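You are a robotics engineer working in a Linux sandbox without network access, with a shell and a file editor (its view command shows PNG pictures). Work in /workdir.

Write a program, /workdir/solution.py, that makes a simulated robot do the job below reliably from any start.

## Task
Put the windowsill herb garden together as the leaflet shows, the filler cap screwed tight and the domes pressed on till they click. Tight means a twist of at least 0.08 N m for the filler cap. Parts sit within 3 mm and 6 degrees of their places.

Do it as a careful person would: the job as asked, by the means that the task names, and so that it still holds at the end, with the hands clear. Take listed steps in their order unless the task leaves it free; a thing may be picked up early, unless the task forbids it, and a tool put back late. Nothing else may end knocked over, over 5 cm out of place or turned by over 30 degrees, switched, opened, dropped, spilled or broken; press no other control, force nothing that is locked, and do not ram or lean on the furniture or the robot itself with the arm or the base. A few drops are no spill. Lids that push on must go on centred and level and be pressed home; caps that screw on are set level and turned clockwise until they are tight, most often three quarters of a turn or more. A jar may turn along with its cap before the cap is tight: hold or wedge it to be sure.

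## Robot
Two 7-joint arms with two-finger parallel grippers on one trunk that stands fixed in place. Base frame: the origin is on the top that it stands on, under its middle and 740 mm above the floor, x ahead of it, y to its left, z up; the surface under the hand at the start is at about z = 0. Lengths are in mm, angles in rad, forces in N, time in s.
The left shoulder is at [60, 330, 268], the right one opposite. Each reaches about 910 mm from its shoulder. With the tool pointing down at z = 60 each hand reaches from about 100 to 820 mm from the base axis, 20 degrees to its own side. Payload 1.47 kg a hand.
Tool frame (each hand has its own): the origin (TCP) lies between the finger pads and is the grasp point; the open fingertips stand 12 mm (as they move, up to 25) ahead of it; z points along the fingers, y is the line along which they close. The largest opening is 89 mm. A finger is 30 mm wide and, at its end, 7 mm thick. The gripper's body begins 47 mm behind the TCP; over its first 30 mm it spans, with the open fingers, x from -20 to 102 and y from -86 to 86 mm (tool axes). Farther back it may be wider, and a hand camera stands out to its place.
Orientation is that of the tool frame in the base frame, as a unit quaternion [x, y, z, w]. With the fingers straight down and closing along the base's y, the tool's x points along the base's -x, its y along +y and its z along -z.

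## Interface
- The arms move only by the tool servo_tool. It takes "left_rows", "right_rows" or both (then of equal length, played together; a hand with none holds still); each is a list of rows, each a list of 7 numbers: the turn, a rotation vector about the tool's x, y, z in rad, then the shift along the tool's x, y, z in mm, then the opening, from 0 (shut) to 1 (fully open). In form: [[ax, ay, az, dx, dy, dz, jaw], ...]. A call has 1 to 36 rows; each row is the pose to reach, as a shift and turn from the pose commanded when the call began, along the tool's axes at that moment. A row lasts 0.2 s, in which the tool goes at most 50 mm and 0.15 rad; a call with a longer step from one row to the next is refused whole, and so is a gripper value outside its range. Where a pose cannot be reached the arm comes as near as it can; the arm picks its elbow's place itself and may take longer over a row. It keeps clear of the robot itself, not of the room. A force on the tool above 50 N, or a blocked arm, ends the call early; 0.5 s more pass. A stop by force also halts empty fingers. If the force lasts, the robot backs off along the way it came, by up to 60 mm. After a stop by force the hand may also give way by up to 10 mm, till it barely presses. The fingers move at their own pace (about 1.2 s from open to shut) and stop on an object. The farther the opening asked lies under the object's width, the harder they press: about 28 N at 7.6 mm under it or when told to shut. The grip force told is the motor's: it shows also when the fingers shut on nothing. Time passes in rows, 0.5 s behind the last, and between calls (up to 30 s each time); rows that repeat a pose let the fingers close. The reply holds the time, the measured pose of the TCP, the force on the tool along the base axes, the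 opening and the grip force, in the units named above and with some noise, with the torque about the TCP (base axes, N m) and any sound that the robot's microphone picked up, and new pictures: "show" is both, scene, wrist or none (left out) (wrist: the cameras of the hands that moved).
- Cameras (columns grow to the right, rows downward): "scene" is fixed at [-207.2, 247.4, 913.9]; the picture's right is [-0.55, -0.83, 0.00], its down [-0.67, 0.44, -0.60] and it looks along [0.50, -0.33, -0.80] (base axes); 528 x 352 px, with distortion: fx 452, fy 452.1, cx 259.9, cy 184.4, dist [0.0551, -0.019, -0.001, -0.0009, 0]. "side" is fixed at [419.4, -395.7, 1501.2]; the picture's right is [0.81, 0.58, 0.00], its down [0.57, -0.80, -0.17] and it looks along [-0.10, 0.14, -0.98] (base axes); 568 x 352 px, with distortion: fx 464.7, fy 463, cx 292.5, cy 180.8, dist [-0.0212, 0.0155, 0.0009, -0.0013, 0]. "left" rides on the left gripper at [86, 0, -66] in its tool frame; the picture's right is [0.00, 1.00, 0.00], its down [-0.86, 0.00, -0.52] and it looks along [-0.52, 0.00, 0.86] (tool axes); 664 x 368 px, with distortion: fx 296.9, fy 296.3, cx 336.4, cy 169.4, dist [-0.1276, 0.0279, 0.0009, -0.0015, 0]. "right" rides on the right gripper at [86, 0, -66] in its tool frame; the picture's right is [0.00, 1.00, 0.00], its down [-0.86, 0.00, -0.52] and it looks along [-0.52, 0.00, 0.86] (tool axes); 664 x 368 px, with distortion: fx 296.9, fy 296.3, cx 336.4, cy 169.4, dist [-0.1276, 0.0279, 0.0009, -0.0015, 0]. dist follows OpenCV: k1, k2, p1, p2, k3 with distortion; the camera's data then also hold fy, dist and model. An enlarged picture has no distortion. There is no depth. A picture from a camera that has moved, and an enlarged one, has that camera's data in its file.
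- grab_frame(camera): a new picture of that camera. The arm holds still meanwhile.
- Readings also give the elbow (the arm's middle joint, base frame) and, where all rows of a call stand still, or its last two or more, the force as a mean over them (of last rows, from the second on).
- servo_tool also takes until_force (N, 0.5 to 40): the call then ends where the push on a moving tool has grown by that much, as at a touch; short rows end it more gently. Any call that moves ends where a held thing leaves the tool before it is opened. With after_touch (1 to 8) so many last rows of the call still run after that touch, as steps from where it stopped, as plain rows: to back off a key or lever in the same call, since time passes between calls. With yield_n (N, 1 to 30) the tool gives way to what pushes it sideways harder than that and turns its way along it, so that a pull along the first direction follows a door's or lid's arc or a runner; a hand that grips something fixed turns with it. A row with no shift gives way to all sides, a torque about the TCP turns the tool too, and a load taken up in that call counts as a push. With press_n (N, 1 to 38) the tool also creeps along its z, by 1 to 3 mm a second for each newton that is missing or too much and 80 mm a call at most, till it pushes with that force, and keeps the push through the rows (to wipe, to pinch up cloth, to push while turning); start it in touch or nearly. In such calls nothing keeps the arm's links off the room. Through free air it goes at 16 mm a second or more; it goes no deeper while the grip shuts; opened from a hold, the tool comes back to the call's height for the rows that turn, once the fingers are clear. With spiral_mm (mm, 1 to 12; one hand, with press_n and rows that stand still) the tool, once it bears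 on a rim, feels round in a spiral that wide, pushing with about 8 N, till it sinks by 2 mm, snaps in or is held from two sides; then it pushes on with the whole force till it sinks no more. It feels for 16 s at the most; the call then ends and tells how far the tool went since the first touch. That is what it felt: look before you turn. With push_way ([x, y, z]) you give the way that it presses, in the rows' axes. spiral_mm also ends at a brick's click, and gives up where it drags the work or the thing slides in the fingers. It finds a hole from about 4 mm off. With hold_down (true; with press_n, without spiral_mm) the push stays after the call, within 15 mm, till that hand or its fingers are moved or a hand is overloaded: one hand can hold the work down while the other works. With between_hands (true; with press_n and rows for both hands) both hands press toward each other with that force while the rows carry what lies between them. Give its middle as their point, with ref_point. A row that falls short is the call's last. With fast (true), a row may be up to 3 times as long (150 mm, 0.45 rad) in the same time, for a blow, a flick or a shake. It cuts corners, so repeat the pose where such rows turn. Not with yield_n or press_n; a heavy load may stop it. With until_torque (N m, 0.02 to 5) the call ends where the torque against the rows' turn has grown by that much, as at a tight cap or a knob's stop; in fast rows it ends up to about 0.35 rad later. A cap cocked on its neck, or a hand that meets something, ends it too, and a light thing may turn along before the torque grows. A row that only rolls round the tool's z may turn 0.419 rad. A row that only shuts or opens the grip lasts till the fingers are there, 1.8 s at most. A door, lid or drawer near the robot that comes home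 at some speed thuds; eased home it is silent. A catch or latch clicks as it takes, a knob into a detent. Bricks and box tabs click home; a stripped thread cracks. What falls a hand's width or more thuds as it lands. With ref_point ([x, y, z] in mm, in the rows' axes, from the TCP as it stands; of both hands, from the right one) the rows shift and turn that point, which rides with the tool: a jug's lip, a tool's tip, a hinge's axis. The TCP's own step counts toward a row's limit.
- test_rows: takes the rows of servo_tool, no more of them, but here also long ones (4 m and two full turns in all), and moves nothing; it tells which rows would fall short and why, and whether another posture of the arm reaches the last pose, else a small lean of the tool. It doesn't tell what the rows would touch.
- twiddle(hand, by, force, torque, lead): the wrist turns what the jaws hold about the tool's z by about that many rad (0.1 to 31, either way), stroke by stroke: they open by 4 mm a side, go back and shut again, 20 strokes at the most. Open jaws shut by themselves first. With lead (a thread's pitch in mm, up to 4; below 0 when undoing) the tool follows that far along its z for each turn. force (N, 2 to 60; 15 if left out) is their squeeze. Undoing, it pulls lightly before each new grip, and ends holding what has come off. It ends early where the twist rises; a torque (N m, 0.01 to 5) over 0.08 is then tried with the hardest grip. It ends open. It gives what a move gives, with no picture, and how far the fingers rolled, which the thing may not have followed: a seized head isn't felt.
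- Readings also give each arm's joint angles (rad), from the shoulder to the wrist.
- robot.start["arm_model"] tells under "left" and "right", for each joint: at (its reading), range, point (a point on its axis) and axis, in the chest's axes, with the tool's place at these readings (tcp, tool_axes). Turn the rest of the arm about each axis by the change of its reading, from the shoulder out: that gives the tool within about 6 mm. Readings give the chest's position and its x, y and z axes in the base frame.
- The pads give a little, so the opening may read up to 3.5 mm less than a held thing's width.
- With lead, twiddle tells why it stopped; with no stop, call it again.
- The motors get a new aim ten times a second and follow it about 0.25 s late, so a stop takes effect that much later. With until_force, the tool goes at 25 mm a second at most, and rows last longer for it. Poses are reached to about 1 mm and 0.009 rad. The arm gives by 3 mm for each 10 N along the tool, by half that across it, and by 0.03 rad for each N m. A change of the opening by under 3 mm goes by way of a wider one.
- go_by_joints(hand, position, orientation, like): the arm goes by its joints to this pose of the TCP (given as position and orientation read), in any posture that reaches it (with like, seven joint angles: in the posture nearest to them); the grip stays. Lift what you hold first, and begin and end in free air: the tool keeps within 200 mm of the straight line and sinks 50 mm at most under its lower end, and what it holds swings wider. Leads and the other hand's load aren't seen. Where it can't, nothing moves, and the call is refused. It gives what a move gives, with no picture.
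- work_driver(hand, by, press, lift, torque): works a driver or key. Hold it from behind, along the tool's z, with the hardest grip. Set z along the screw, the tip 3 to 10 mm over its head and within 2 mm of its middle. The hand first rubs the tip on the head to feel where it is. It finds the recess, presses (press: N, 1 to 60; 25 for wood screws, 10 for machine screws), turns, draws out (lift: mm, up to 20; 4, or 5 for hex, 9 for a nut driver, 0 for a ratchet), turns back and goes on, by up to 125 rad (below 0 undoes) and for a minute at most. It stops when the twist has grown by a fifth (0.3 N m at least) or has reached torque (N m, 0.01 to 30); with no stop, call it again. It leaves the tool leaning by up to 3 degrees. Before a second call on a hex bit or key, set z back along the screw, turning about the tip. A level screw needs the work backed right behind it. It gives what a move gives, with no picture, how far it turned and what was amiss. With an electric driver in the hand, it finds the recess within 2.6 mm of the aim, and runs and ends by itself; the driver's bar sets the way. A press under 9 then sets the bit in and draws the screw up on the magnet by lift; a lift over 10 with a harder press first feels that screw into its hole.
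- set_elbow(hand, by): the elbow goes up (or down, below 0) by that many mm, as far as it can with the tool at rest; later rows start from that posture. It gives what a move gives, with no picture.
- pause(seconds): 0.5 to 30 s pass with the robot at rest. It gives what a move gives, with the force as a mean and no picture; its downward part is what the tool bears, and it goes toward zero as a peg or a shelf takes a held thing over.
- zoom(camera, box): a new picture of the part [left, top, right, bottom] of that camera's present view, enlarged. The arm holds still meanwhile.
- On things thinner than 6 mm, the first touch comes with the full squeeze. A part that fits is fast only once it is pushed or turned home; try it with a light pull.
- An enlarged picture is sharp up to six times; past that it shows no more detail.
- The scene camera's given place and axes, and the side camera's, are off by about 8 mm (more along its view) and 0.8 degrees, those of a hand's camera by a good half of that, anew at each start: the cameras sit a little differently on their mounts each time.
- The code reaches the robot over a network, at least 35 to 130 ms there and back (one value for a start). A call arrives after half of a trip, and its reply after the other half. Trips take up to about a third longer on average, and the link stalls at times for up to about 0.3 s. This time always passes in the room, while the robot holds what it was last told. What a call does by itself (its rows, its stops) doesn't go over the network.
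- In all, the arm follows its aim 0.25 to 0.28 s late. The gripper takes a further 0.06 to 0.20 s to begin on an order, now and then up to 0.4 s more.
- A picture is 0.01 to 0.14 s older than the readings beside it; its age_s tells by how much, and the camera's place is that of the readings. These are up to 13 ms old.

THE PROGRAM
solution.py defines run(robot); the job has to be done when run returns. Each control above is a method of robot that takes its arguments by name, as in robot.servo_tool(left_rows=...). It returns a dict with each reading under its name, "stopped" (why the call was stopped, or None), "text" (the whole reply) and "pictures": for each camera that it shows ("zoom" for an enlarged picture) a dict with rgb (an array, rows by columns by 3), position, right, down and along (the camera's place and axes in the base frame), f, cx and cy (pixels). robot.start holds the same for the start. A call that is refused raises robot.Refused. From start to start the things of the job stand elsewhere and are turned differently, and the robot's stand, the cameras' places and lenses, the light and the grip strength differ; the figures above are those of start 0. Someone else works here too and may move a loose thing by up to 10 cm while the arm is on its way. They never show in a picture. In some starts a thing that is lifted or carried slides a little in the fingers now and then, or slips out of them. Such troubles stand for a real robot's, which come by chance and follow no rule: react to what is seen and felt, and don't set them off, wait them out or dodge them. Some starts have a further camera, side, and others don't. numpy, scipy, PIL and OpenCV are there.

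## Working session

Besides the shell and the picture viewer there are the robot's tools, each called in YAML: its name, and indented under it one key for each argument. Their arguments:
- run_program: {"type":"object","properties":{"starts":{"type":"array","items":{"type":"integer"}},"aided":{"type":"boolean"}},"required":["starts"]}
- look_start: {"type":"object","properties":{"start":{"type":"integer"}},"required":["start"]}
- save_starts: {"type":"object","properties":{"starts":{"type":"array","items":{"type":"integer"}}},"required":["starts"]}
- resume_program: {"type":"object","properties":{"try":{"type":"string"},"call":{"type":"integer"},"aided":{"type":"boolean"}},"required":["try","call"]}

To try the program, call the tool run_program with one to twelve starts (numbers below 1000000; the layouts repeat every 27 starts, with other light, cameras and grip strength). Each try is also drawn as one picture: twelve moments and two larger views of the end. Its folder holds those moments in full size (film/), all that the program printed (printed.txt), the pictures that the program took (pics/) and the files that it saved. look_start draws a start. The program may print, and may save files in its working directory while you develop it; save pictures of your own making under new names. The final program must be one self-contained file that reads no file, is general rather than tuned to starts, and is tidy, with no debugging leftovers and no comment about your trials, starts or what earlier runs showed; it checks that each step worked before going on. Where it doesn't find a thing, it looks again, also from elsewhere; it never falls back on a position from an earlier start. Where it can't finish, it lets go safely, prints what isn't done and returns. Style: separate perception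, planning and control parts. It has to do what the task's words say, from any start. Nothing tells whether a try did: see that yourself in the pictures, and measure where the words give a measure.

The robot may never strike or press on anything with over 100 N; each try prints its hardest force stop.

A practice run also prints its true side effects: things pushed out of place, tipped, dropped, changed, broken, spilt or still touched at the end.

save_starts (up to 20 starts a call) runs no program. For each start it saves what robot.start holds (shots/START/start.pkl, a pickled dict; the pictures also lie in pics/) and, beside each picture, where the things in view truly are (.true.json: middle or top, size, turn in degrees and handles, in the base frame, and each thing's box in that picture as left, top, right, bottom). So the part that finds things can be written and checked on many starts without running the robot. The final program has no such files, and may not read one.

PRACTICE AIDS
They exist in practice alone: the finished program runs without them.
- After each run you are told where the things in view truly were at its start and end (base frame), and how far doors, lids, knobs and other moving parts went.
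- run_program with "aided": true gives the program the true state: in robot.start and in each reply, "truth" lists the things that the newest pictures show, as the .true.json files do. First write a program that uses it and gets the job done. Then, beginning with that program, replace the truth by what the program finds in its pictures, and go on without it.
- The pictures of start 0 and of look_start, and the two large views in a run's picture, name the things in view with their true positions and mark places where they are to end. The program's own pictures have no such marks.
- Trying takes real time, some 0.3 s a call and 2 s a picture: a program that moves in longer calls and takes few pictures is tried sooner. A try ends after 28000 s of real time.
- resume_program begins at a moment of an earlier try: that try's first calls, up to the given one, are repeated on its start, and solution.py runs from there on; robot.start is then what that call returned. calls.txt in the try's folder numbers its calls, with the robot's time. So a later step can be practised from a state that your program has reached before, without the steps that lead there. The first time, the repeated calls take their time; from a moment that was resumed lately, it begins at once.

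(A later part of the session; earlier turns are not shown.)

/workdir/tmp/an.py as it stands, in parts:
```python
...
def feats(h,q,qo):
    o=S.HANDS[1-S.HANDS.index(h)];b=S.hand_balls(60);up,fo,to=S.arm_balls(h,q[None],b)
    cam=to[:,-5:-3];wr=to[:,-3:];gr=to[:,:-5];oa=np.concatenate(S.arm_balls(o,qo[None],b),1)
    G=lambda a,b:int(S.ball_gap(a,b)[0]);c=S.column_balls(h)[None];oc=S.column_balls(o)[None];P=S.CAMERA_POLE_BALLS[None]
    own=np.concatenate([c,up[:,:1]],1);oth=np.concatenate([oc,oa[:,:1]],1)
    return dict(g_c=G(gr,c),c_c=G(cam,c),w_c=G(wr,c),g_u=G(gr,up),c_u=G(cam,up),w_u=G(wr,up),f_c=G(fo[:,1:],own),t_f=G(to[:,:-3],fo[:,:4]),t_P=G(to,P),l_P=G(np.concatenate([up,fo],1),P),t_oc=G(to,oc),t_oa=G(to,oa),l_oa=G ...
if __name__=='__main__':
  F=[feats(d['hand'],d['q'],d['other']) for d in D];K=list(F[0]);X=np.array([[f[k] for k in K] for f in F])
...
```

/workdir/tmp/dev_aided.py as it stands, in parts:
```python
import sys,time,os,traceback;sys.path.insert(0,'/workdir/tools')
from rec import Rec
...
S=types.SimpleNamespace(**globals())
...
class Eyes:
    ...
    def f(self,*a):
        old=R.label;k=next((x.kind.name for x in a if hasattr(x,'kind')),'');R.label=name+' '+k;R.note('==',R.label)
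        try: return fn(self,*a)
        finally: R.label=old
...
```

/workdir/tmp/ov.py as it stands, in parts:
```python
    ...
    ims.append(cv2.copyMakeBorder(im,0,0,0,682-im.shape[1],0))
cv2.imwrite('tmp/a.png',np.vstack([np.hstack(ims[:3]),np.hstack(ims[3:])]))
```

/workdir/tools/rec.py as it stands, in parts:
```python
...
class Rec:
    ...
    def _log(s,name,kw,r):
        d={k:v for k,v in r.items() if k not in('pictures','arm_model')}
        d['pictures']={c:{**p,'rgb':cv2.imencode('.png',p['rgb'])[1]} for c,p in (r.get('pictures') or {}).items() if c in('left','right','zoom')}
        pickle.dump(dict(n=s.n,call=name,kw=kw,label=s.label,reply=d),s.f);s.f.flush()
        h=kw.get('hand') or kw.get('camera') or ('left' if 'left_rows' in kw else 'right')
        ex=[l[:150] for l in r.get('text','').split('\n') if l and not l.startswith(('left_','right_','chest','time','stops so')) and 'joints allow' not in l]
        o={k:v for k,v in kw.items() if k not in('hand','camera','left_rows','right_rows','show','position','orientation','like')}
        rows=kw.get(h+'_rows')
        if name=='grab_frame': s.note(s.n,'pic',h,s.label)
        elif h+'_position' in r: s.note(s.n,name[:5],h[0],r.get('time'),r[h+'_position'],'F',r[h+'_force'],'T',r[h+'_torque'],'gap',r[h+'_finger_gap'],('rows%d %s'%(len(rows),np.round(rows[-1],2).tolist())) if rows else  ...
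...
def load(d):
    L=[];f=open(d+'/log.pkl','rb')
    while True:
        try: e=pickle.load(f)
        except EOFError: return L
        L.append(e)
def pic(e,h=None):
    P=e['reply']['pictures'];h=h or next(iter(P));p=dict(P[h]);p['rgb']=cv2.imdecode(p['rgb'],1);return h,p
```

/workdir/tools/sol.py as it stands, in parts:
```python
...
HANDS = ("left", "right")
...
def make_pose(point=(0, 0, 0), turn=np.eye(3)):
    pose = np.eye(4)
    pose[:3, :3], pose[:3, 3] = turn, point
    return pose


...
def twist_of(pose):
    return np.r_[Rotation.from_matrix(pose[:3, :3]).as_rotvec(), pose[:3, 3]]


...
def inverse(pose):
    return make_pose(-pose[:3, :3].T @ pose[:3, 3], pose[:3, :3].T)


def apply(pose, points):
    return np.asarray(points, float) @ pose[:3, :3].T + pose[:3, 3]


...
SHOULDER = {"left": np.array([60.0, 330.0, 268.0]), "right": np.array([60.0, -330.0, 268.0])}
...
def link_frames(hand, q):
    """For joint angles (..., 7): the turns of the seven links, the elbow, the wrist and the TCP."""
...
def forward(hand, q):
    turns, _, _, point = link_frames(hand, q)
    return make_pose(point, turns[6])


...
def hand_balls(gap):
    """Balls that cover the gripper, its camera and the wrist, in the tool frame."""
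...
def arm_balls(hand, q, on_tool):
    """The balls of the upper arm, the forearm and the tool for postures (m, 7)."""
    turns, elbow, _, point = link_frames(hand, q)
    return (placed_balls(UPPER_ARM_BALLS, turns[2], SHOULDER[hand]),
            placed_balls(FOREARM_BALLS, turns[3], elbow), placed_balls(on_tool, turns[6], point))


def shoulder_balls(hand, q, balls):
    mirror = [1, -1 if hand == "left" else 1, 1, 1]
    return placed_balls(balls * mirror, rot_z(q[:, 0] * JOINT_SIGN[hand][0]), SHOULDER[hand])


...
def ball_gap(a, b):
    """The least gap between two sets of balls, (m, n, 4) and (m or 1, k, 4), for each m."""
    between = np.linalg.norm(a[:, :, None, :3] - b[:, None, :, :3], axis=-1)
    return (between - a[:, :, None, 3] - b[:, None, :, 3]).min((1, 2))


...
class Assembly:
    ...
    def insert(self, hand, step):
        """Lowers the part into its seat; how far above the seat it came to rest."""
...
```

```bash
cd /workdir && cat > tmp/an5.py <<'E'
import sys,re,glob,pickle;sys.path.insert(0,'tmp');sys.path.insert(0,'tools')
from an import feats,S,np
import rec
out=[]
for d in sorted(glob.glob('runs/'+sys.argv[1]+'_*')):
    L={e['n']:e for e in rec.load(d)};J={};n=0;pend=[];lab=''
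    for l in open(d+'/trace.txt'):
        if l.startswith('=='): lab=l[3:].strip()
        m=re.match(r'(\d+) ',l)
        if m and int(m[1]) in L:
            n=int(m[1]);r=L[n]['reply']
            for h in S.HANDS:
                if h+'_joint angles' in r: J[h]=np.array(r[h+'_joint angles'])
            if L[n]['call']=='go_by_joints': h=L[n]['kw']['hand'];out.append(dict(d=d,ok=True,h=h,q=J[h],o=J[S.HANDS[1-S.HANDS.index(h)]],n=n,lab=lab,gap=r[h+'_finger_gap']))
            if 'out of reach' in l: h='left' if ' l ' in l[:14] else 'right';out.append(dict(d=d,ok='lim',h=h,q=J[h],o=J[S.HANDS[1-S.HANDS.index(h)]],n=n,lab=lab,gap=r[h+'_finger_gap'],text=[x for x in r['text'].split('\n') if 'reach' in x]))
        if l.startswith('REFUSED'):
            a=re.findall(r'\[([^\]]*)\]',l);p=np.array(a[0].split(),float);q=np.array(a[1].split(),float)
            h=min(S.HANDS,key=lambda h:np.linalg.norm(S.forward(h,q)[:3,3]-p));out.append(dict(d=d,ok=False,h=h,q=q,q0=J[h],o=J[S.HANDS[1-S.HANDS.index(h)]],n=n,lab=lab,gap=L[n]['reply'].get(h+'_finger_gap',50)))
pickle.dump(out,open('tmp/ref_'+sys.argv[1]+'.pkl','wb'))
seen=[]
for i,x in enumerate(out):
    if x['ok'] is True or (x['ok'] is False and i+1<len(out) and out[i+1]['ok'] is False and out[i+1]['n']==x['n']): continue
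    if any(abs(x['q']-s).max()<.3 for s in seen): continue
    seen.append(x['q']);f=feats(x['h'],x['q'],x['o']);P=S.forward(x['h'],x['q'])
    print(x['d'][-3:],x['n'],x['ok'],x['h'][0],x['lab'][:12],'g%d'%x['gap'],P[:3,3].round(),'r%d'%np.linalg.norm(P[:2,3]-S.SHOULDER[x['h']][:2]),x['q'].round(1),'dq%.1f'%abs(x['q']-x.get('q0',x['q'])).max(),{k:v for k,v in f.items() if v<45})
print({x['text'][0][:400] for x in out if x['ok']=='lim'}.pop())
E
python3 tmp/an5.py 011 | cut -c1-230; for s in 0 2 3 4 6 7 9 17; do grep twidd runs/011_start$s/trace.txt | grep -o "rolled: [0-9.]*" | awk '{t+=$2} END {printf "%.1f ",t}'; done
```

```text
t12 44 False r pick deck g19 [239. 190. 175.] r549 [ 1.3  0.3 -0.   1.8  0.   1.  -1. ] dq1.2 {'t_oa': 36}
t17 40 False r pick deck g19 [ 446. -576.  347.] r457 [ 0.3 -0.8 -0.6  2.6  1.3 -0.2  2. ] dq1.0 {}
t17 42 False r pick deck g19 [ 336. -625.  241.] r404 [ 0.4 -0.7 -0.8  2.6  1.9 -0.6  2. ] dq0.6 {}
t17 81 False r pick filler  g39 [ 135. -851.  329.] r526 [-0.9 -0.3 -0.3  2.4  1.4 -0.1 -1.1] dq1.4 {}
t17 83 False r pick filler  g39 [  74. -765.  287.] r435 [-0.8 -0.4 -0.4  2.5  1.8 -0.5 -1.4] dq0.6 {}
t17 144 False r pick water g g17 [ 374. -777.  475.] r546 [-0.4 -0.4 -0.3  2.2  1.4 -0.1  0.9] dq1.4 {}
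t17 146 False r pick water g g17 [ 280. -763.  417.] r485 [-0.3 -0.5 -0.4  2.3  1.8 -0.5  0.6] dq0.4 {}
t17 178 False r pick basket g52 [215.  21. 503.] r384 [ 1.  -1.   0.1  2.6  0.8  0.4  1.6] dq0.8 {}
t17 180 False r pick basket g52 [ 430. -225.  514.] r384 [ 0.8 -1.  -0.2  2.6  1.6 -0.2  1. ] dq0.6 {}
t17 182 False r pick basket g52 [ 460. -395.  649.] r405 [ 0.4 -0.9 -0.2  2.3  1.6 -0.2  1.2] dq0.5 {}
t17 260 False r pick plug g33 [257.  -5. 508.] r379 [ 0.7 -1.1  0.3  2.6  0.9  0.5 -0.7] dq0.8 {}
t17 262 False r pick plug g33 [ 416. -267.  542.] r361 [ 0.6 -1.1 -0.1  2.6  1.7 -0.2 -0.3] dq0.5 {}
t17 264 False r pick plug g33 [ 425. -236.  249.] r377 [ 0.7 -0.7 -0.2  2.8  1.9 -0.2  0.1] dq0.5 {}
t17 326 False r pick plug g33 [ 487. -554.  437.] r481 [ 0.4 -0.7 -0.6  2.5  1.4 -0.2  0.5] dq0.5 {}
t17 327 False r pick plug g33 [ 469. -543.  295.] r461 [-0.3 -0.4  0.1  2.7  1.2 -0.2  1.4] dq0.8 {}
t17 329 False r pick plug g33 [ 489. -510.  283.] r465 [-0.4 -0.4  0.   2.6  0.9  0.2  0.7] dq0.6 {}
t17 357 False r pick dome g50 [ 432. -615.  390.] r468 [-0.1 -0.6 -0.2  2.5  1.6 -0.3  0.2] dq0.6 {}
t17 359 False r pick dome g50 [ 302. -656.  340.] r405 [-0.1 -1.  -0.6  2.7  1.7 -0.3  0.3] dq0.4 {}
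t17 424 False r pick dome g49 [ 450. -165.  270.] r423 [ 0.9 -0.6 -0.3  2.7  1.7 -0.1 -1.6] dq1.1 {}
t17 426 False r pick dome g49 [ 526. -248.  577.] r472 [ 0.9 -0.7 -0.4  2.3  1.5 -0.1 -1.6] dq0.7 {}
t17 428 False r pick dome g49 [ 498. -325.  823.] r437 [ 1.  -0.7 -0.4  1.7  1.4 -0.2 -1.9] dq0.7 {}
t17 429 False r pick dome g49 [ 314. -390.  855.] r261 [ 0.8 -1.1 -0.2  2.   1.2 -0.1 -2.3] dq0.4 {}
rt2 144 False r pick water g g18 [ 492. -422.  348.] r441 [ 0.3 -0.6 -0.2  2.6  1.6 -0.2  2.7] dq1.2 {}
rt2 146 False r pick water g g18 [ 433. -407.  280.] r380 [ 0.5 -0.6 -0.3  2.6  2.1 -0.5  2.7] dq0.4 {}
rt2 176 False r pick basket g50 [449.  18. 349.] r521 [ 1.2 -0.3 -0.3  2.4  1.4 -0.1 -0.2] dq1.4 {}
rt2 178 False r pick basket g50 [ 453. -141.  289.] r435 [ 1.3 -0.4 -0.4  2.5  1.9 -0.5 -0.2] dq0.5 {}
rt2 272 False r pick plug g33 [479. -32. 361.] r514 [ 1.2 -0.4 -0.4  2.4  1.4 -0.1  0.9] dq1.4 {}
rt2 274 False r pick plug g33 [ 462. -164.  296.] r434 [ 1.4 -0.5 -0.6  2.5  1.8 -0.6  0.6] dq0.6 {}
rt3 89 lim r put_in fille g57 [ 203. -322.   91.] r142 [ 0.4 -0.4 -0.2  2.8  3.  -0.7  2.1] dq0.0 {'g_c': 18, 'w_c': 41, 'g_u': 6, 'w_u': 8}
rt3 95 lim r put_in fille g38 [ 203. -323.   93.] r142 [ 0.8 -0.5 -0.6  2.9  2.8 -0.7  1.1] dq0.0 {'g_c': 31, 'c_c': 14, 'w_c': 41, 'g_u': 13, 'c_u': 25, 'w_u': 8}
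rt3 186 False r pick basket g49 [368. -63. 269.] r407 [ 1.6 -0.5 -0.5  2.5  2.  -0.6  0.2] dq0.6 {}
rt3 225 False l pick basket g51 [ 340. -131.  471.] r539 [ 1.4 -0.4 -0.2  2.3  1.1 -0.  -0.5] dq0.5 {}
rt3 414 False r pick dome g49 [447.  69. 372.] r556 [ 1.3 -0.2 -0.3  2.3  1.4 -0.1 -0.9] dq1.4 {}
rt3 416 False r pick dome g49 [446. -37. 344.] r484 [ 1.4 -0.4 -0.4  2.4  1.8 -0.5 -0.7] dq0.4 {}
rt4 335 False r pick plug g52 [ 174. -301.  179.] r117 [ 0.8 -0.7 -0.3  2.8  2.9 -1.1 -2.2] dq1.5 {'g_c': 24, 'g_u': -15, 'w_u': 10, 't_f': 35}
rt5 66 False r pick filler  g57 [  56. -210.  137.] r119 [ 2.2 -0.7 -0.4  2.9  2.9 -0.9 -2.6] dq1.0 {'g_c': 26, 'w_c': 42, 'g_u': -3, 'w_u': -7}
rt5 74 False r pick filler  g57 [  60. -199.  201.] r131 [ 2.6 -0.9 -0.5  2.8  2.7 -1.2 -2.2] dq0.1 {'g_u': 8, 'w_u': 28, 't_f': 27}
rt6 86 False r pick filler  g38 [304. -33. 252.] r384 [ 1.7 -0.7 -0.5  2.7  1.8 -0.5 -2.3] dq0.6 {}
rt6 88 False r pick filler  g38 [ 106. -134.  190.] r201 [ 2.4 -0.6 -0.5  2.6  2.6 -1.1 -1.6] dq1.3 {'t_f': 36, 'l_P': 42}
rt6 141 False r pick water g g17 [387. -37. 318.] r439 [ 1.6 -0.6 -0.5  2.6  1.7 -0.4 -1.7] dq0.4 {}
rt6 244 False l pick basket g51 [272. -86. 572.] r467 [ 1.  -0.7  0.1  2.3  1.2  0.3  1.3] dq0.7 {}
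rt7 59 False l pick filler  g57 [ 200. -303.  108.] r648 [ 0.8  0.9  0.7  1.3 -0.2  1.1 -1.1] dq0.3 {'t_oc': 21, 't_oa': 14}
rt7 91 False r pick filler  g38 [477.  44. 311.] r560 [ 1.1 -0.2 -0.3  2.3 -1.2  0.3  0.6] dq0.7 {}
rt7 425 False l pick dome g68 [ 189. -213.  142.] r558 [ 1.1  0.2  0.2  2.2  0.   0.5 -0.2] dq0.6 {'t_oa': 37}
rt7 432 False l pick dome g68 [ 169. -207.  122.] r548 [ 0.7  0.4  0.6  2.   0.2  0.7 -0.7] dq0.3 {'t_oc': 42, 't_oa': 30}
rt9 210 False l pick basket g50 [417.  10. 323.] r478 [ 1.2 -0.4 -0.2  2.5  1.6 -0.2 -2. ] dq1.1 {}
rt9 212 False l pick basket g50 [378. 105. 179.] r389 [ 1.3 -0.5 -0.5  2.9  1.2 -0.2 -1.9] dq0.6 {}
rt9 305 False l pick plug g33 [ 320. -177.  406.] r570 [ 1.4 -0.2 -0.5  2.2 -1.5 -0.2 -0.2] dq1.0 {}
rt9 307 False l pick plug g33 [ 228. -152.  341.] r510 [ 0.9 -0.4  0.2  2.5 -1.  -0.  -0.4] dq0.5 {}
right hand out of reach, approached as far as the arm can: row 1 (row 1: the arm would meet the robot's body; short by 24.0 mm and 0.087 rad)
9.4 9.1 12.3 9.4 7.5 9.1 9.3 9.1 
```

```bash
cd /workdir && cat > tmp/an6.py <<'E'
import sys,pickle;sys.path.insert(0,'tmp')
from an import *
X=pickle.load(open('tmp/ref_011.pkl','rb'))
rows=[(x['ok'],x['h'],x['q']) for x in X if x['ok'] is not False or x['gap']>51.5]+[(d['ok'],d['hand'],d['q']) for d in D if d['kind']=='j' and(d['ok'] or abs(d['q']-d['q0']).max()<.2)]+[('sok',d['hand'],d['got']) for d in D if d['kind']=='s']
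out=[]
for ok,h,q in rows:
    P=S.forward(h,q);T=S.link_frames(h,q)[0];m=np.array([1,-1 if h=='left' else 1,1])
    ax=(S.apply(P,[[0,0,-z] for z in range(60,261,10)])-S.SHOULDER[h]);d=np.linalg.norm(ax,axis=1);i=d.argmin()
    if d[i]<165:
        l=ax[i]@T[0]*m
        bul=S.ball_gap(S.arm_balls(h,q[None],S.hand_balls(60))[2],S.shoulder_balls(h,q[None],S.OWN_SHOULDER_BALLS))[0]
        out.append((round(d[i]),str(ok),60+10*i,l.round().astype(int).tolist(),int(bul),q.round(1).tolist()))
seen=set()
for o in sorted(out):
    k=(o[0]//2,o[1],o[3][1]//25)
    if k not in seen: print(*o);seen.add(k)
E
python3 tmp/an6.py | head -70
```

```text
117 False 90 [98, -65, 1] 54 [0.8, -0.7, -0.3, 2.8, 2.9, -1.1, -2.2]
120 False 130 [97, -71, -1] 54 [2.2, -0.7, -0.4, 2.9, 2.9, -0.9, -2.6]
121 True 240 [92, 63, 47] -6 [0.8, -0.6, 0.1, 3.1, -2.3, -0.5, -1.1]
123 False 110 [91, -83, 1] 60 [2.4, -0.7, -0.4, 2.8, 2.8, -1.0, -2.1]
126 False 90 [81, -97, 4] 68 [2.5, -0.8, -0.4, 2.8, 2.8, -1.1, -2.2]
126 sok 60 [120, 37, 6] 5 [-1.6, -1.5, 0.2, 2.9, 0.2, 1.7, 0.5]
127 False 60 [121, 37, 8] 6 [-1.6, -1.5, 0.2, 2.9, 0.2, 1.7, 0.5]
127 True 60 [121, -39, 8] 45 [-0.8, -1.5, -0.2, 2.9, -0.2, 1.7, 2.6]
128 False 70 [66, -110, 3] 75 [2.6, -0.9, -0.5, 2.8, 2.7, -1.2, -2.2]
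128 True 60 [121, 1, 42] 22 [-0.6, -1.4, 0.0, 2.8, 0.0, 1.7, 0.2]
128 True 60 [128, -5, 7] 29 [-0.6, -1.4, -0.0, 2.9, -0.0, 1.6, -0.3]
129 sok 110 [113, 60, 5] -6 [0.8, -0.6, 0.3, 2.8, -2.9, -1.0, 1.9]
130 lim 70 [55, -118, 9] 81 [2.7, -0.9, -0.5, 2.7, 2.7, -1.3, -2.1]
131 True 60 [131, -5, 3] 33 [0.7, -1.4, -0.0, 2.9, -0.0, 1.6, -0.2]
132 lim 140 [92, -94, 12] 65 [2.4, -0.7, -0.4, 2.8, 2.7, -0.9, -2.5]
133 True 90 [64, -116, -5] 85 [-0.7, -0.8, -0.6, 2.8, 2.7, -1.1, 2.0]
134 True 60 [125, -3, 47] 28 [-0.6, -1.4, -0.0, 2.8, -0.0, 1.7, 1.0]
136 False 70 [136, 3, -2] 35 [-0.6, -1.4, 0.0, 3.0, 0.0, 1.6, 1.3]
136 True 60 [129, 3, 45] 17 [-0.4, -1.4, 0.0, 2.8, 0.0, 1.7, -0.8]
136 True 70 [99, -93, 0] 79 [0.6, -0.7, -0.4, 2.7, 2.8, -1.1, -2.4]
136 True 70 [132, 35, 3] 18 [-1.7, -1.4, 0.2, 3.0, 0.2, 1.6, -0.5]
137 True 80 [51, -127, 0] 95 [2.6, -0.9, -0.6, 2.8, 2.6, -1.2, -1.9]
137 True 120 [76, -115, 2] 85 [2.5, -0.7, -0.6, 2.8, 2.7, -1.0, -1.4]
139 True 90 [64, -124, 1] 94 [1.7, -0.8, -0.6, 2.8, 2.7, -1.2, 1.6]
139 sok 90 [126, 57, 8] 4 [-1.2, -0.7, 0.2, 2.7, -3.0, -1.0, 1.9]
140 True 60 [132, 3, 46] 31 [-1.8, -1.4, 0.0, 2.8, 0.0, 1.7, 0.1]
141 True 70 [105, -95, -1] 83 [0.8, -0.7, -0.4, 2.7, 2.9, -1.1, 1.4]
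142 True 60 [36, -128, 51] 93 [1.1, -1.0, -0.5, 2.6, 2.7, -1.5, -2.0]
142 True 60 [140, 3, 23] 35 [1.4, -1.4, 0.0, 2.9, 0.0, 1.6, 1.0]
142 True 130 [87, -112, -1] 85 [0.8, -0.7, -0.6, 2.8, 2.7, -0.9, -2.0]
142 lim 180 [129, -59, 0] 72 [0.5, -0.4, -0.3, 2.8, 3.0, -0.7, 2.0]
142 lim 180 [135, -44, 1] 65 [0.4, -0.4, -0.2, 2.8, 3.0, -0.7, 2.1]
143 lim 170 [101, -101, -5] 89 [0.8, -0.5, -0.6, 2.9, 2.8, -0.7, 1.1]
143 sok 70 [143, 14, 3] 34 [-0.6, -1.4, 0.0, 3.0, 0.1, 1.5, 1.3]
144 True 60 [134, 22, 50] 19 [-1.7, -1.3, 0.1, 2.8, 0.1, 1.7, -0.4]
144 True 60 [139, -3, 39] 24 [-0.1, -1.3, -0.0, 2.8, -0.0, 1.7, -2.6]
144 True 190 [64, 104, 75] -79 [0.7, -1.0, 0.3, 3.0, -2.3, -0.9, -0.0]
144 lim 170 [102, -102, -5] 90 [0.8, -0.5, -0.6, 2.9, 2.8, -0.7, 1.1]
144 lim 180 [136, -47, 4] 68 [0.4, -0.4, -0.2, 2.8, 3.0, -0.7, 2.1]
145 False 170 [69, 114, 58] -69 [0.8, -1.0, 0.4, 2.9, -2.4, -0.9, 0.1]
145 True 100 [68, -128, 5] 98 [2.0, -0.8, -0.6, 2.8, 2.7, -1.1, 1.6]
145 sok 130 [95, 108, 21] -31 [1.0, -0.8, 0.5, 2.8, -2.7, -1.0, 0.6]
146 True 80 [146, -8, -1] 48 [-0.8, -1.4, -0.0, 3.0, -0.0, 1.5, 2.0]
147 False 130 [83, 121, 2] -20 [0.6, -0.7, 0.6, 2.8, -2.7, -1.0, -1.6]
147 sok 150 [87, 112, 39] -48 [0.9, -0.8, 0.4, 2.9, -2.6, -0.9, 0.4]
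148 True 260 [98, 82, 74] -3 [1.0, -0.8, 0.2, 3.0, -2.4, -0.1, -0.1]
148 sok 130 [101, 108, 3] -11 [0.7, -0.6, 0.5, 2.8, -2.8, -0.9, -1.4]
149 True 260 [82, 124, 10] 45 [0.0, -0.8, 0.7, 3.0, -2.4, 0.3, -1.2]
150 True 70 [147, 30, 3] 35 [-1.6, -1.3, 0.1, 3.0, 0.1, 1.5, 2.2]
151 False 120 [78, 129, -3] -19 [-1.5, -0.7, 0.7, 2.8, -2.7, -1.0, 1.7]
151 False 130 [85, 124, 19] -30 [0.3, -0.8, 0.5, 2.8, -2.6, -1.0, 1.4]
151 True 60 [111, -101, 19] 87 [1.4, -0.7, -0.4, 2.6, 2.9, -1.2, 1.8]
151 True 80 [56, -140, -4] 108 [0.0, -0.8, -0.7, 2.7, 2.6, -1.2, 1.8]
151 sok 120 [96, 117, -1] -12 [-1.3, -0.6, 0.6, 2.8, -2.7, -1.0, 1.9]
153 False 120 [82, 129, -5] -16 [0.0, -0.7, 0.6, 2.8, -2.7, -1.0, 2.0]
153 True 60 [151, -1, 26] 44 [0.8, -1.3, -0.0, 2.9, -0.0, 1.6, 2.5]
153 True 80 [92, -122, -3] 102 [0.9, -0.7, -0.5, 2.7, 2.8, -1.1, 1.3]
154 True 60 [98, -118, 0] 98 [1.3, -0.7, -0.5, 2.6, 2.8, -1.2, -0.5]
154 True 60 [152, -6, 28] 44 [1.5, -1.3, -0.0, 2.8, -0.0, 1.6, -0.9]
154 sok 120 [90, 124, -4] -12 [0.1, -0.6, 0.6, 2.8, -2.7, -1.0, 2.1]
155 False 110 [70, 137, 23] -33 [-1.8, -0.9, 0.5, 2.8, -2.6, -1.1, 1.2]
155 True 60 [153, 2, 20] 48 [1.7, -1.3, 0.0, 2.9, 0.0, 1.6, -0.3]
155 True 130 [62, -142, 0] 107 [-0.3, -0.7, -0.7, 2.8, 2.6, -1.0, -2.7]
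155 True 160 [117, -95, 34] 63 [2.1, -0.7, -0.4, 2.8, 2.7, -0.8, -2.5]
156 True 70 [156, 0, 4] 54 [0.3, -1.3, -0.0, 2.9, -0.0, 1.5, 1.4]
158 True 60 [153, 5, 39] 47 [-0.7, -1.3, 0.0, 2.8, 0.0, 1.6, 0.9]
158 True 70 [158, -2, 1] 56 [1.1, -1.3, -0.0, 3.0, -0.0, 1.5, -0.5]
158 sok 130 [93, 128, 1] -7 [0.7, -0.6, 0.6, 2.8, -2.7, -0.9, 1.5]
159 True 60 [149, 41, 37] 25 [-1.6, -1.3, 0.2, 2.8, 0.1, 1.6, 0.5]
159 True 120 [121, -98, 35] 64 [0.8, -0.7, -0.3, 2.7, 2.7, -1.0, -2.0]
```

```bash
cd /workdir && cat > tools/sheet.py <<'E'
import sys,re;sys.path.insert(0,'/workdir/tools')
import rec,cv2,numpy as np
def sheet(ims,cols,scale,out):
    ims=[cv2.resize(i,None,fx=scale,fy=scale,interpolation=cv2.INTER_AREA if scale<1 else cv2.INTER_CUBIC) for i in ims]
    h=max(i.shape[0] for i in ims);w=max(i.shape[1] for i in ims);rows=-(-len(ims)//cols);M=np.zeros((rows*h,cols*w,3),np.uint8)
    for k,i in enumerate(ims): M[k//cols*h:k//cols*h+i.shape[0],k%cols*w:k%cols*w+i.shape[1]]=i
    cv2.imwrite(out,M[...,::-1])
def pics(d,pat=''):
    return [(e,)+rec.pic(e) for e in rec.load(d) if e['call'] in('grab_frame','zoom') and re.search(pat,e['label']+' #%d#'%e['n'])]
if __name__=='__main__':
    d,pat,cols,scale=sys.argv[1:5];P=pics('runs/'+d,pat)
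    if len(sys.argv)>5: P=[P[int(i)] for i in sys.argv[5].split(',')]
    ims=[]
    for e,h,p in P:
        im=p['rgb'].copy();cv2.putText(im,'%d %s'%(e['n'],e['label']),(3,14),0,.5,(255,255,0),1);ims.append(im)
    sheet(ims,int(cols),float(scale),'tmp/a.png');print(len(ims))
E
python3 tools/sheet.py 011_start0 "pick" 3 0.9 0,1,2,3,4,5,6,7,12,13,18,19,24,25,26,27
```

```text
16
```

View /workdir/tmp/a.png

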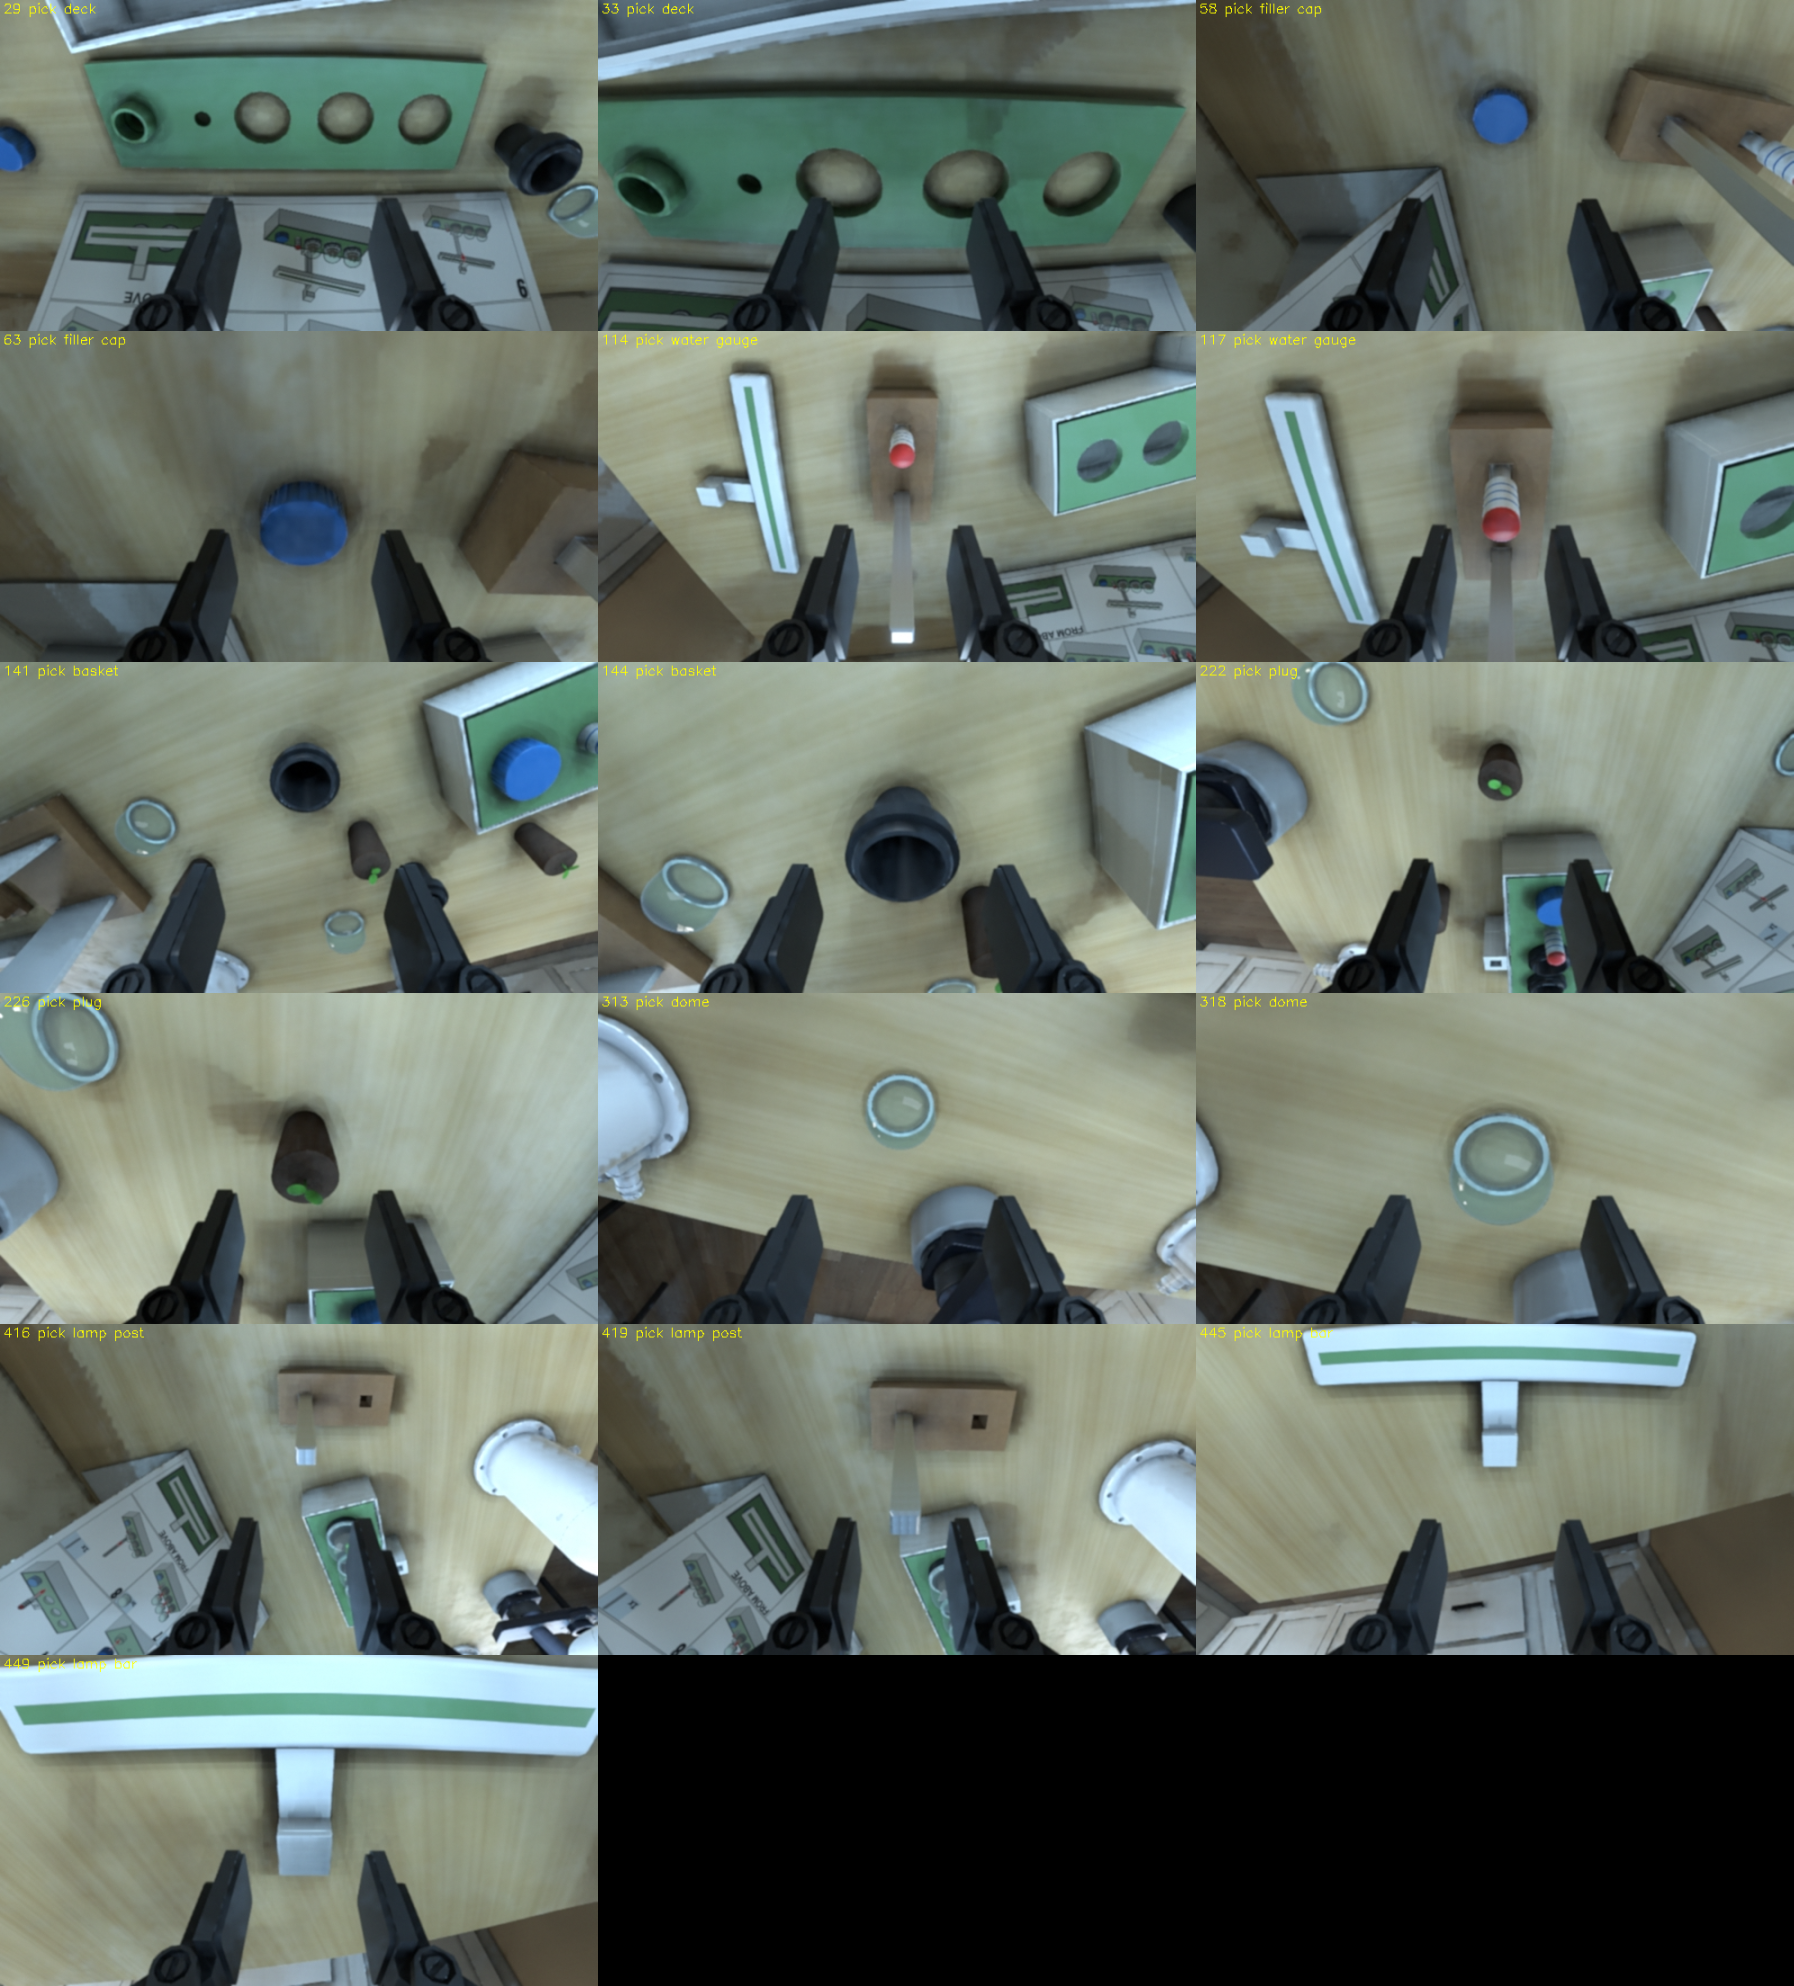

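```bash
cd /workdir && python3 tools/sheet.py 011_start0 "put_in" 3 0.9 0,1,2,3,4,5,6,7,8,12,13,14,21,22,23,30,31,32,36,37,38,39,40,41
```

```text
24
```

View /workdir/tmp/a.png

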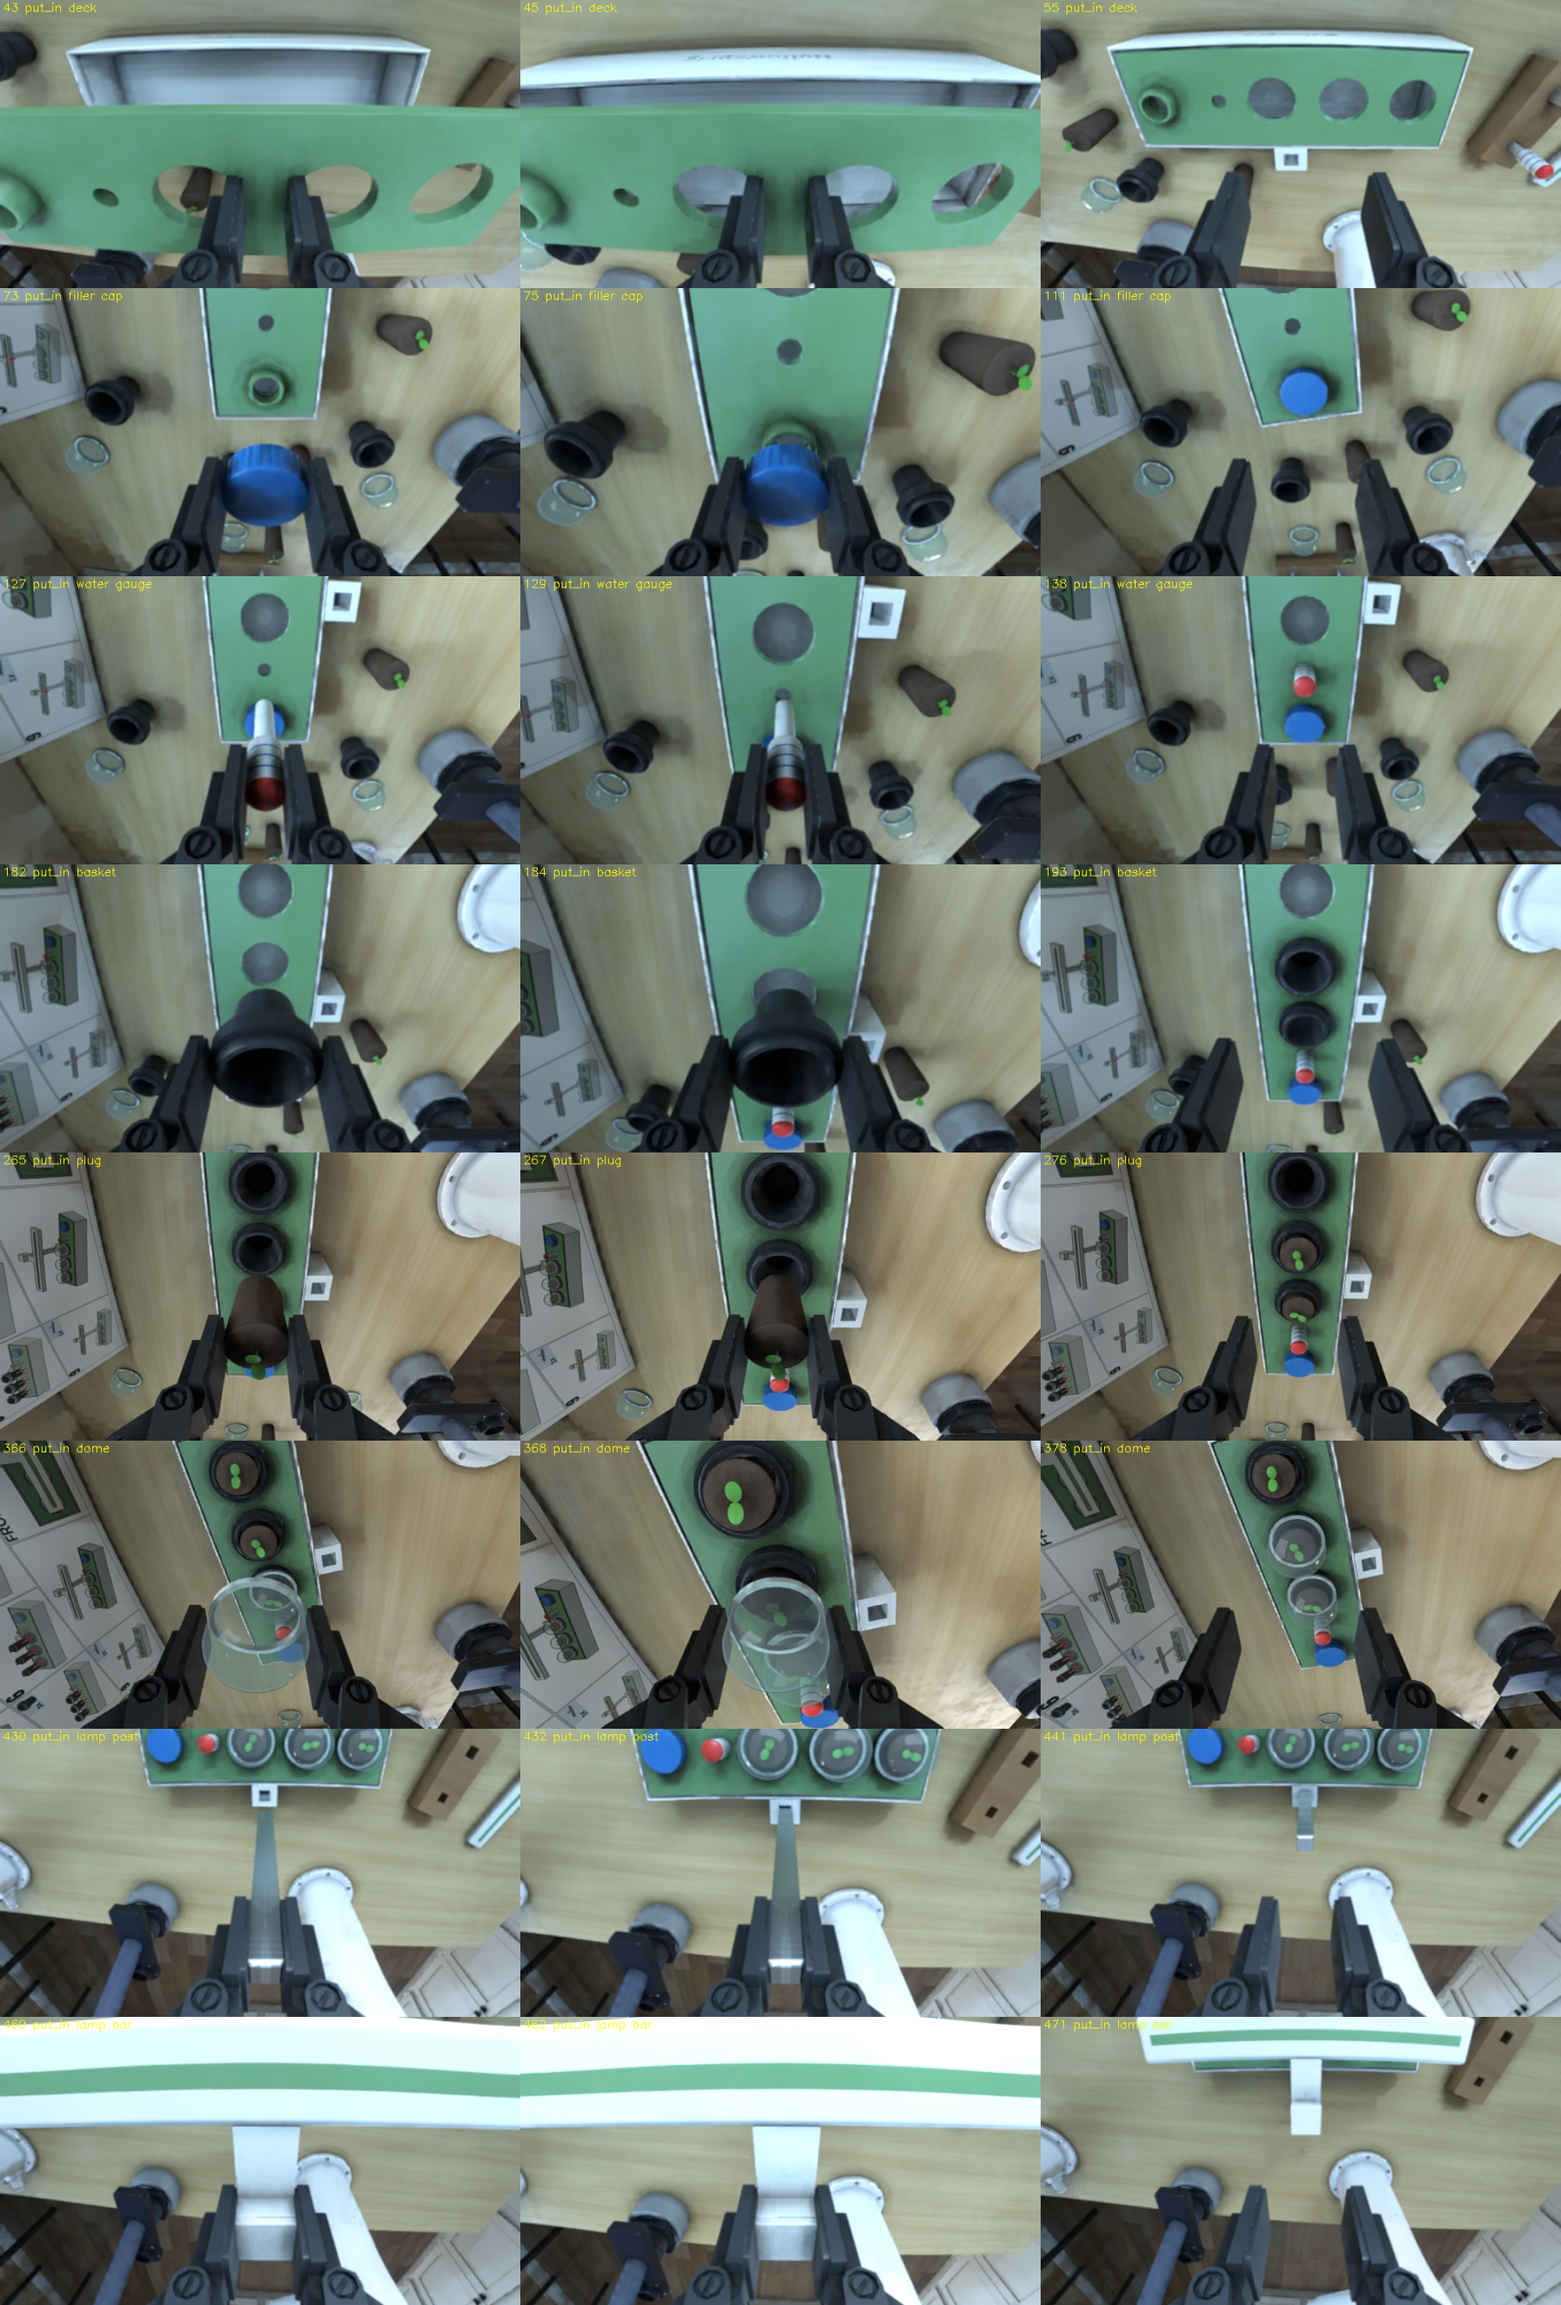

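```bash
cd /workdir
cat > tmp/col.py <<'E'
import sys,glob;sys.path.insert(0,'tools')
import rec,cv2,numpy as np,sol as S,truth as TR
from sheet import pics
import matplotlib
E
python3 -c "import matplotlib; print(matplotlib.__version__)"; python3 - <<'E'
import sys;sys.path.insert(0,'/workdir/tools')
import rec,numpy as np,sol as S
from scipy.spatial.transform import Rotation as Ro
L=rec.load('/workdir/runs/011_start0');last=None;out=[]
for e in L:
    r=e['reply']
    if e['call']=='grab_frame':
        h,p=rec.pic(e)
        if not out: print({k:v for k,v in p.items() if k!='rgb'},[k for k in r]);print(r['truth'][0])
        T=S.make_pose(last[h+'_position'],Ro.from_quat(last[h+'_orientation']).as_matrix());C=S.make_pose(p['position'],np.c_[p['right'],p['down'],p['along']])
        out.append(S.twist_of(S.inverse(T@S.CAMERA_IN_TOOL)@C))
    elif 'left_position' in r or 'right_position' in r: last={**(last or {}),**r}
out=np.array(out);print(out.mean(0).round(4),out.std(0).round(4),abs(out).max(0).round(3))
E
```

```text
{'position': array([177.1,  37.2, 470.7]), 'right': array([-0.927 , -0.3752,  0.001 ]), 'down': array([-3.752e-01,  9.270e-01, -9.000e-04]), 'along': array([-6.0e-04, -1.2e-03, -1.0e+00]), 'f': 296.9, 'cx': 336.4, 'cy': 169.4, 'fy': 296.3, 'dist': array([-0.1276,  0.0279,  0.0009, -0.0015,  0.    ]), 'model': 'radial', 'age_s': 0.047} ['stopped', 'text', 'taken', 'truth', 'pictures']
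{'name': 'garden tank', 'centre': [307.0, -192.0, 30.0], 'size': [300.0, 128.0, 60.0], 'yaw': 96.0, 'tilt': 0, 'foot_top_z': [0.0, 60.0]}
[ 1.000e-04 -2.000e-04  3.000e-04  1.740e-02  1.735e-01 -8.870e-02] [0.0008 0.001  0.0013 0.5366 0.4354 0.3287] [0.003 0.003 0.006 1.398 1.11  0.915]Traceback (most recent call last):
  File "<string>", line 1, in <module>
    import matplotlib; print(matplotlib.__version__)
    ^^^^^^^^^^^^^^^^^
ModuleNotFoundError: No module named 'matplotlib'
```

```bash
cd /workdir && python3 - <<'E'
import sys,glob;sys.path.insert(0,'tools')
from sheet import *
ims=[]
for d in ['011_start0','011_start2','011_start3','011_start4','011_start5','011_start6','011_start7','011_start9','011_start17','009_start10','009_start18','009_start1']:
    P=pics('runs/'+d,'survey');ims+=[P[1][2]['rgb'],P[7][2]['rgb']]
sheet(ims,4,.72,'tmp/a.png')
E
```

```text
(no output)
```

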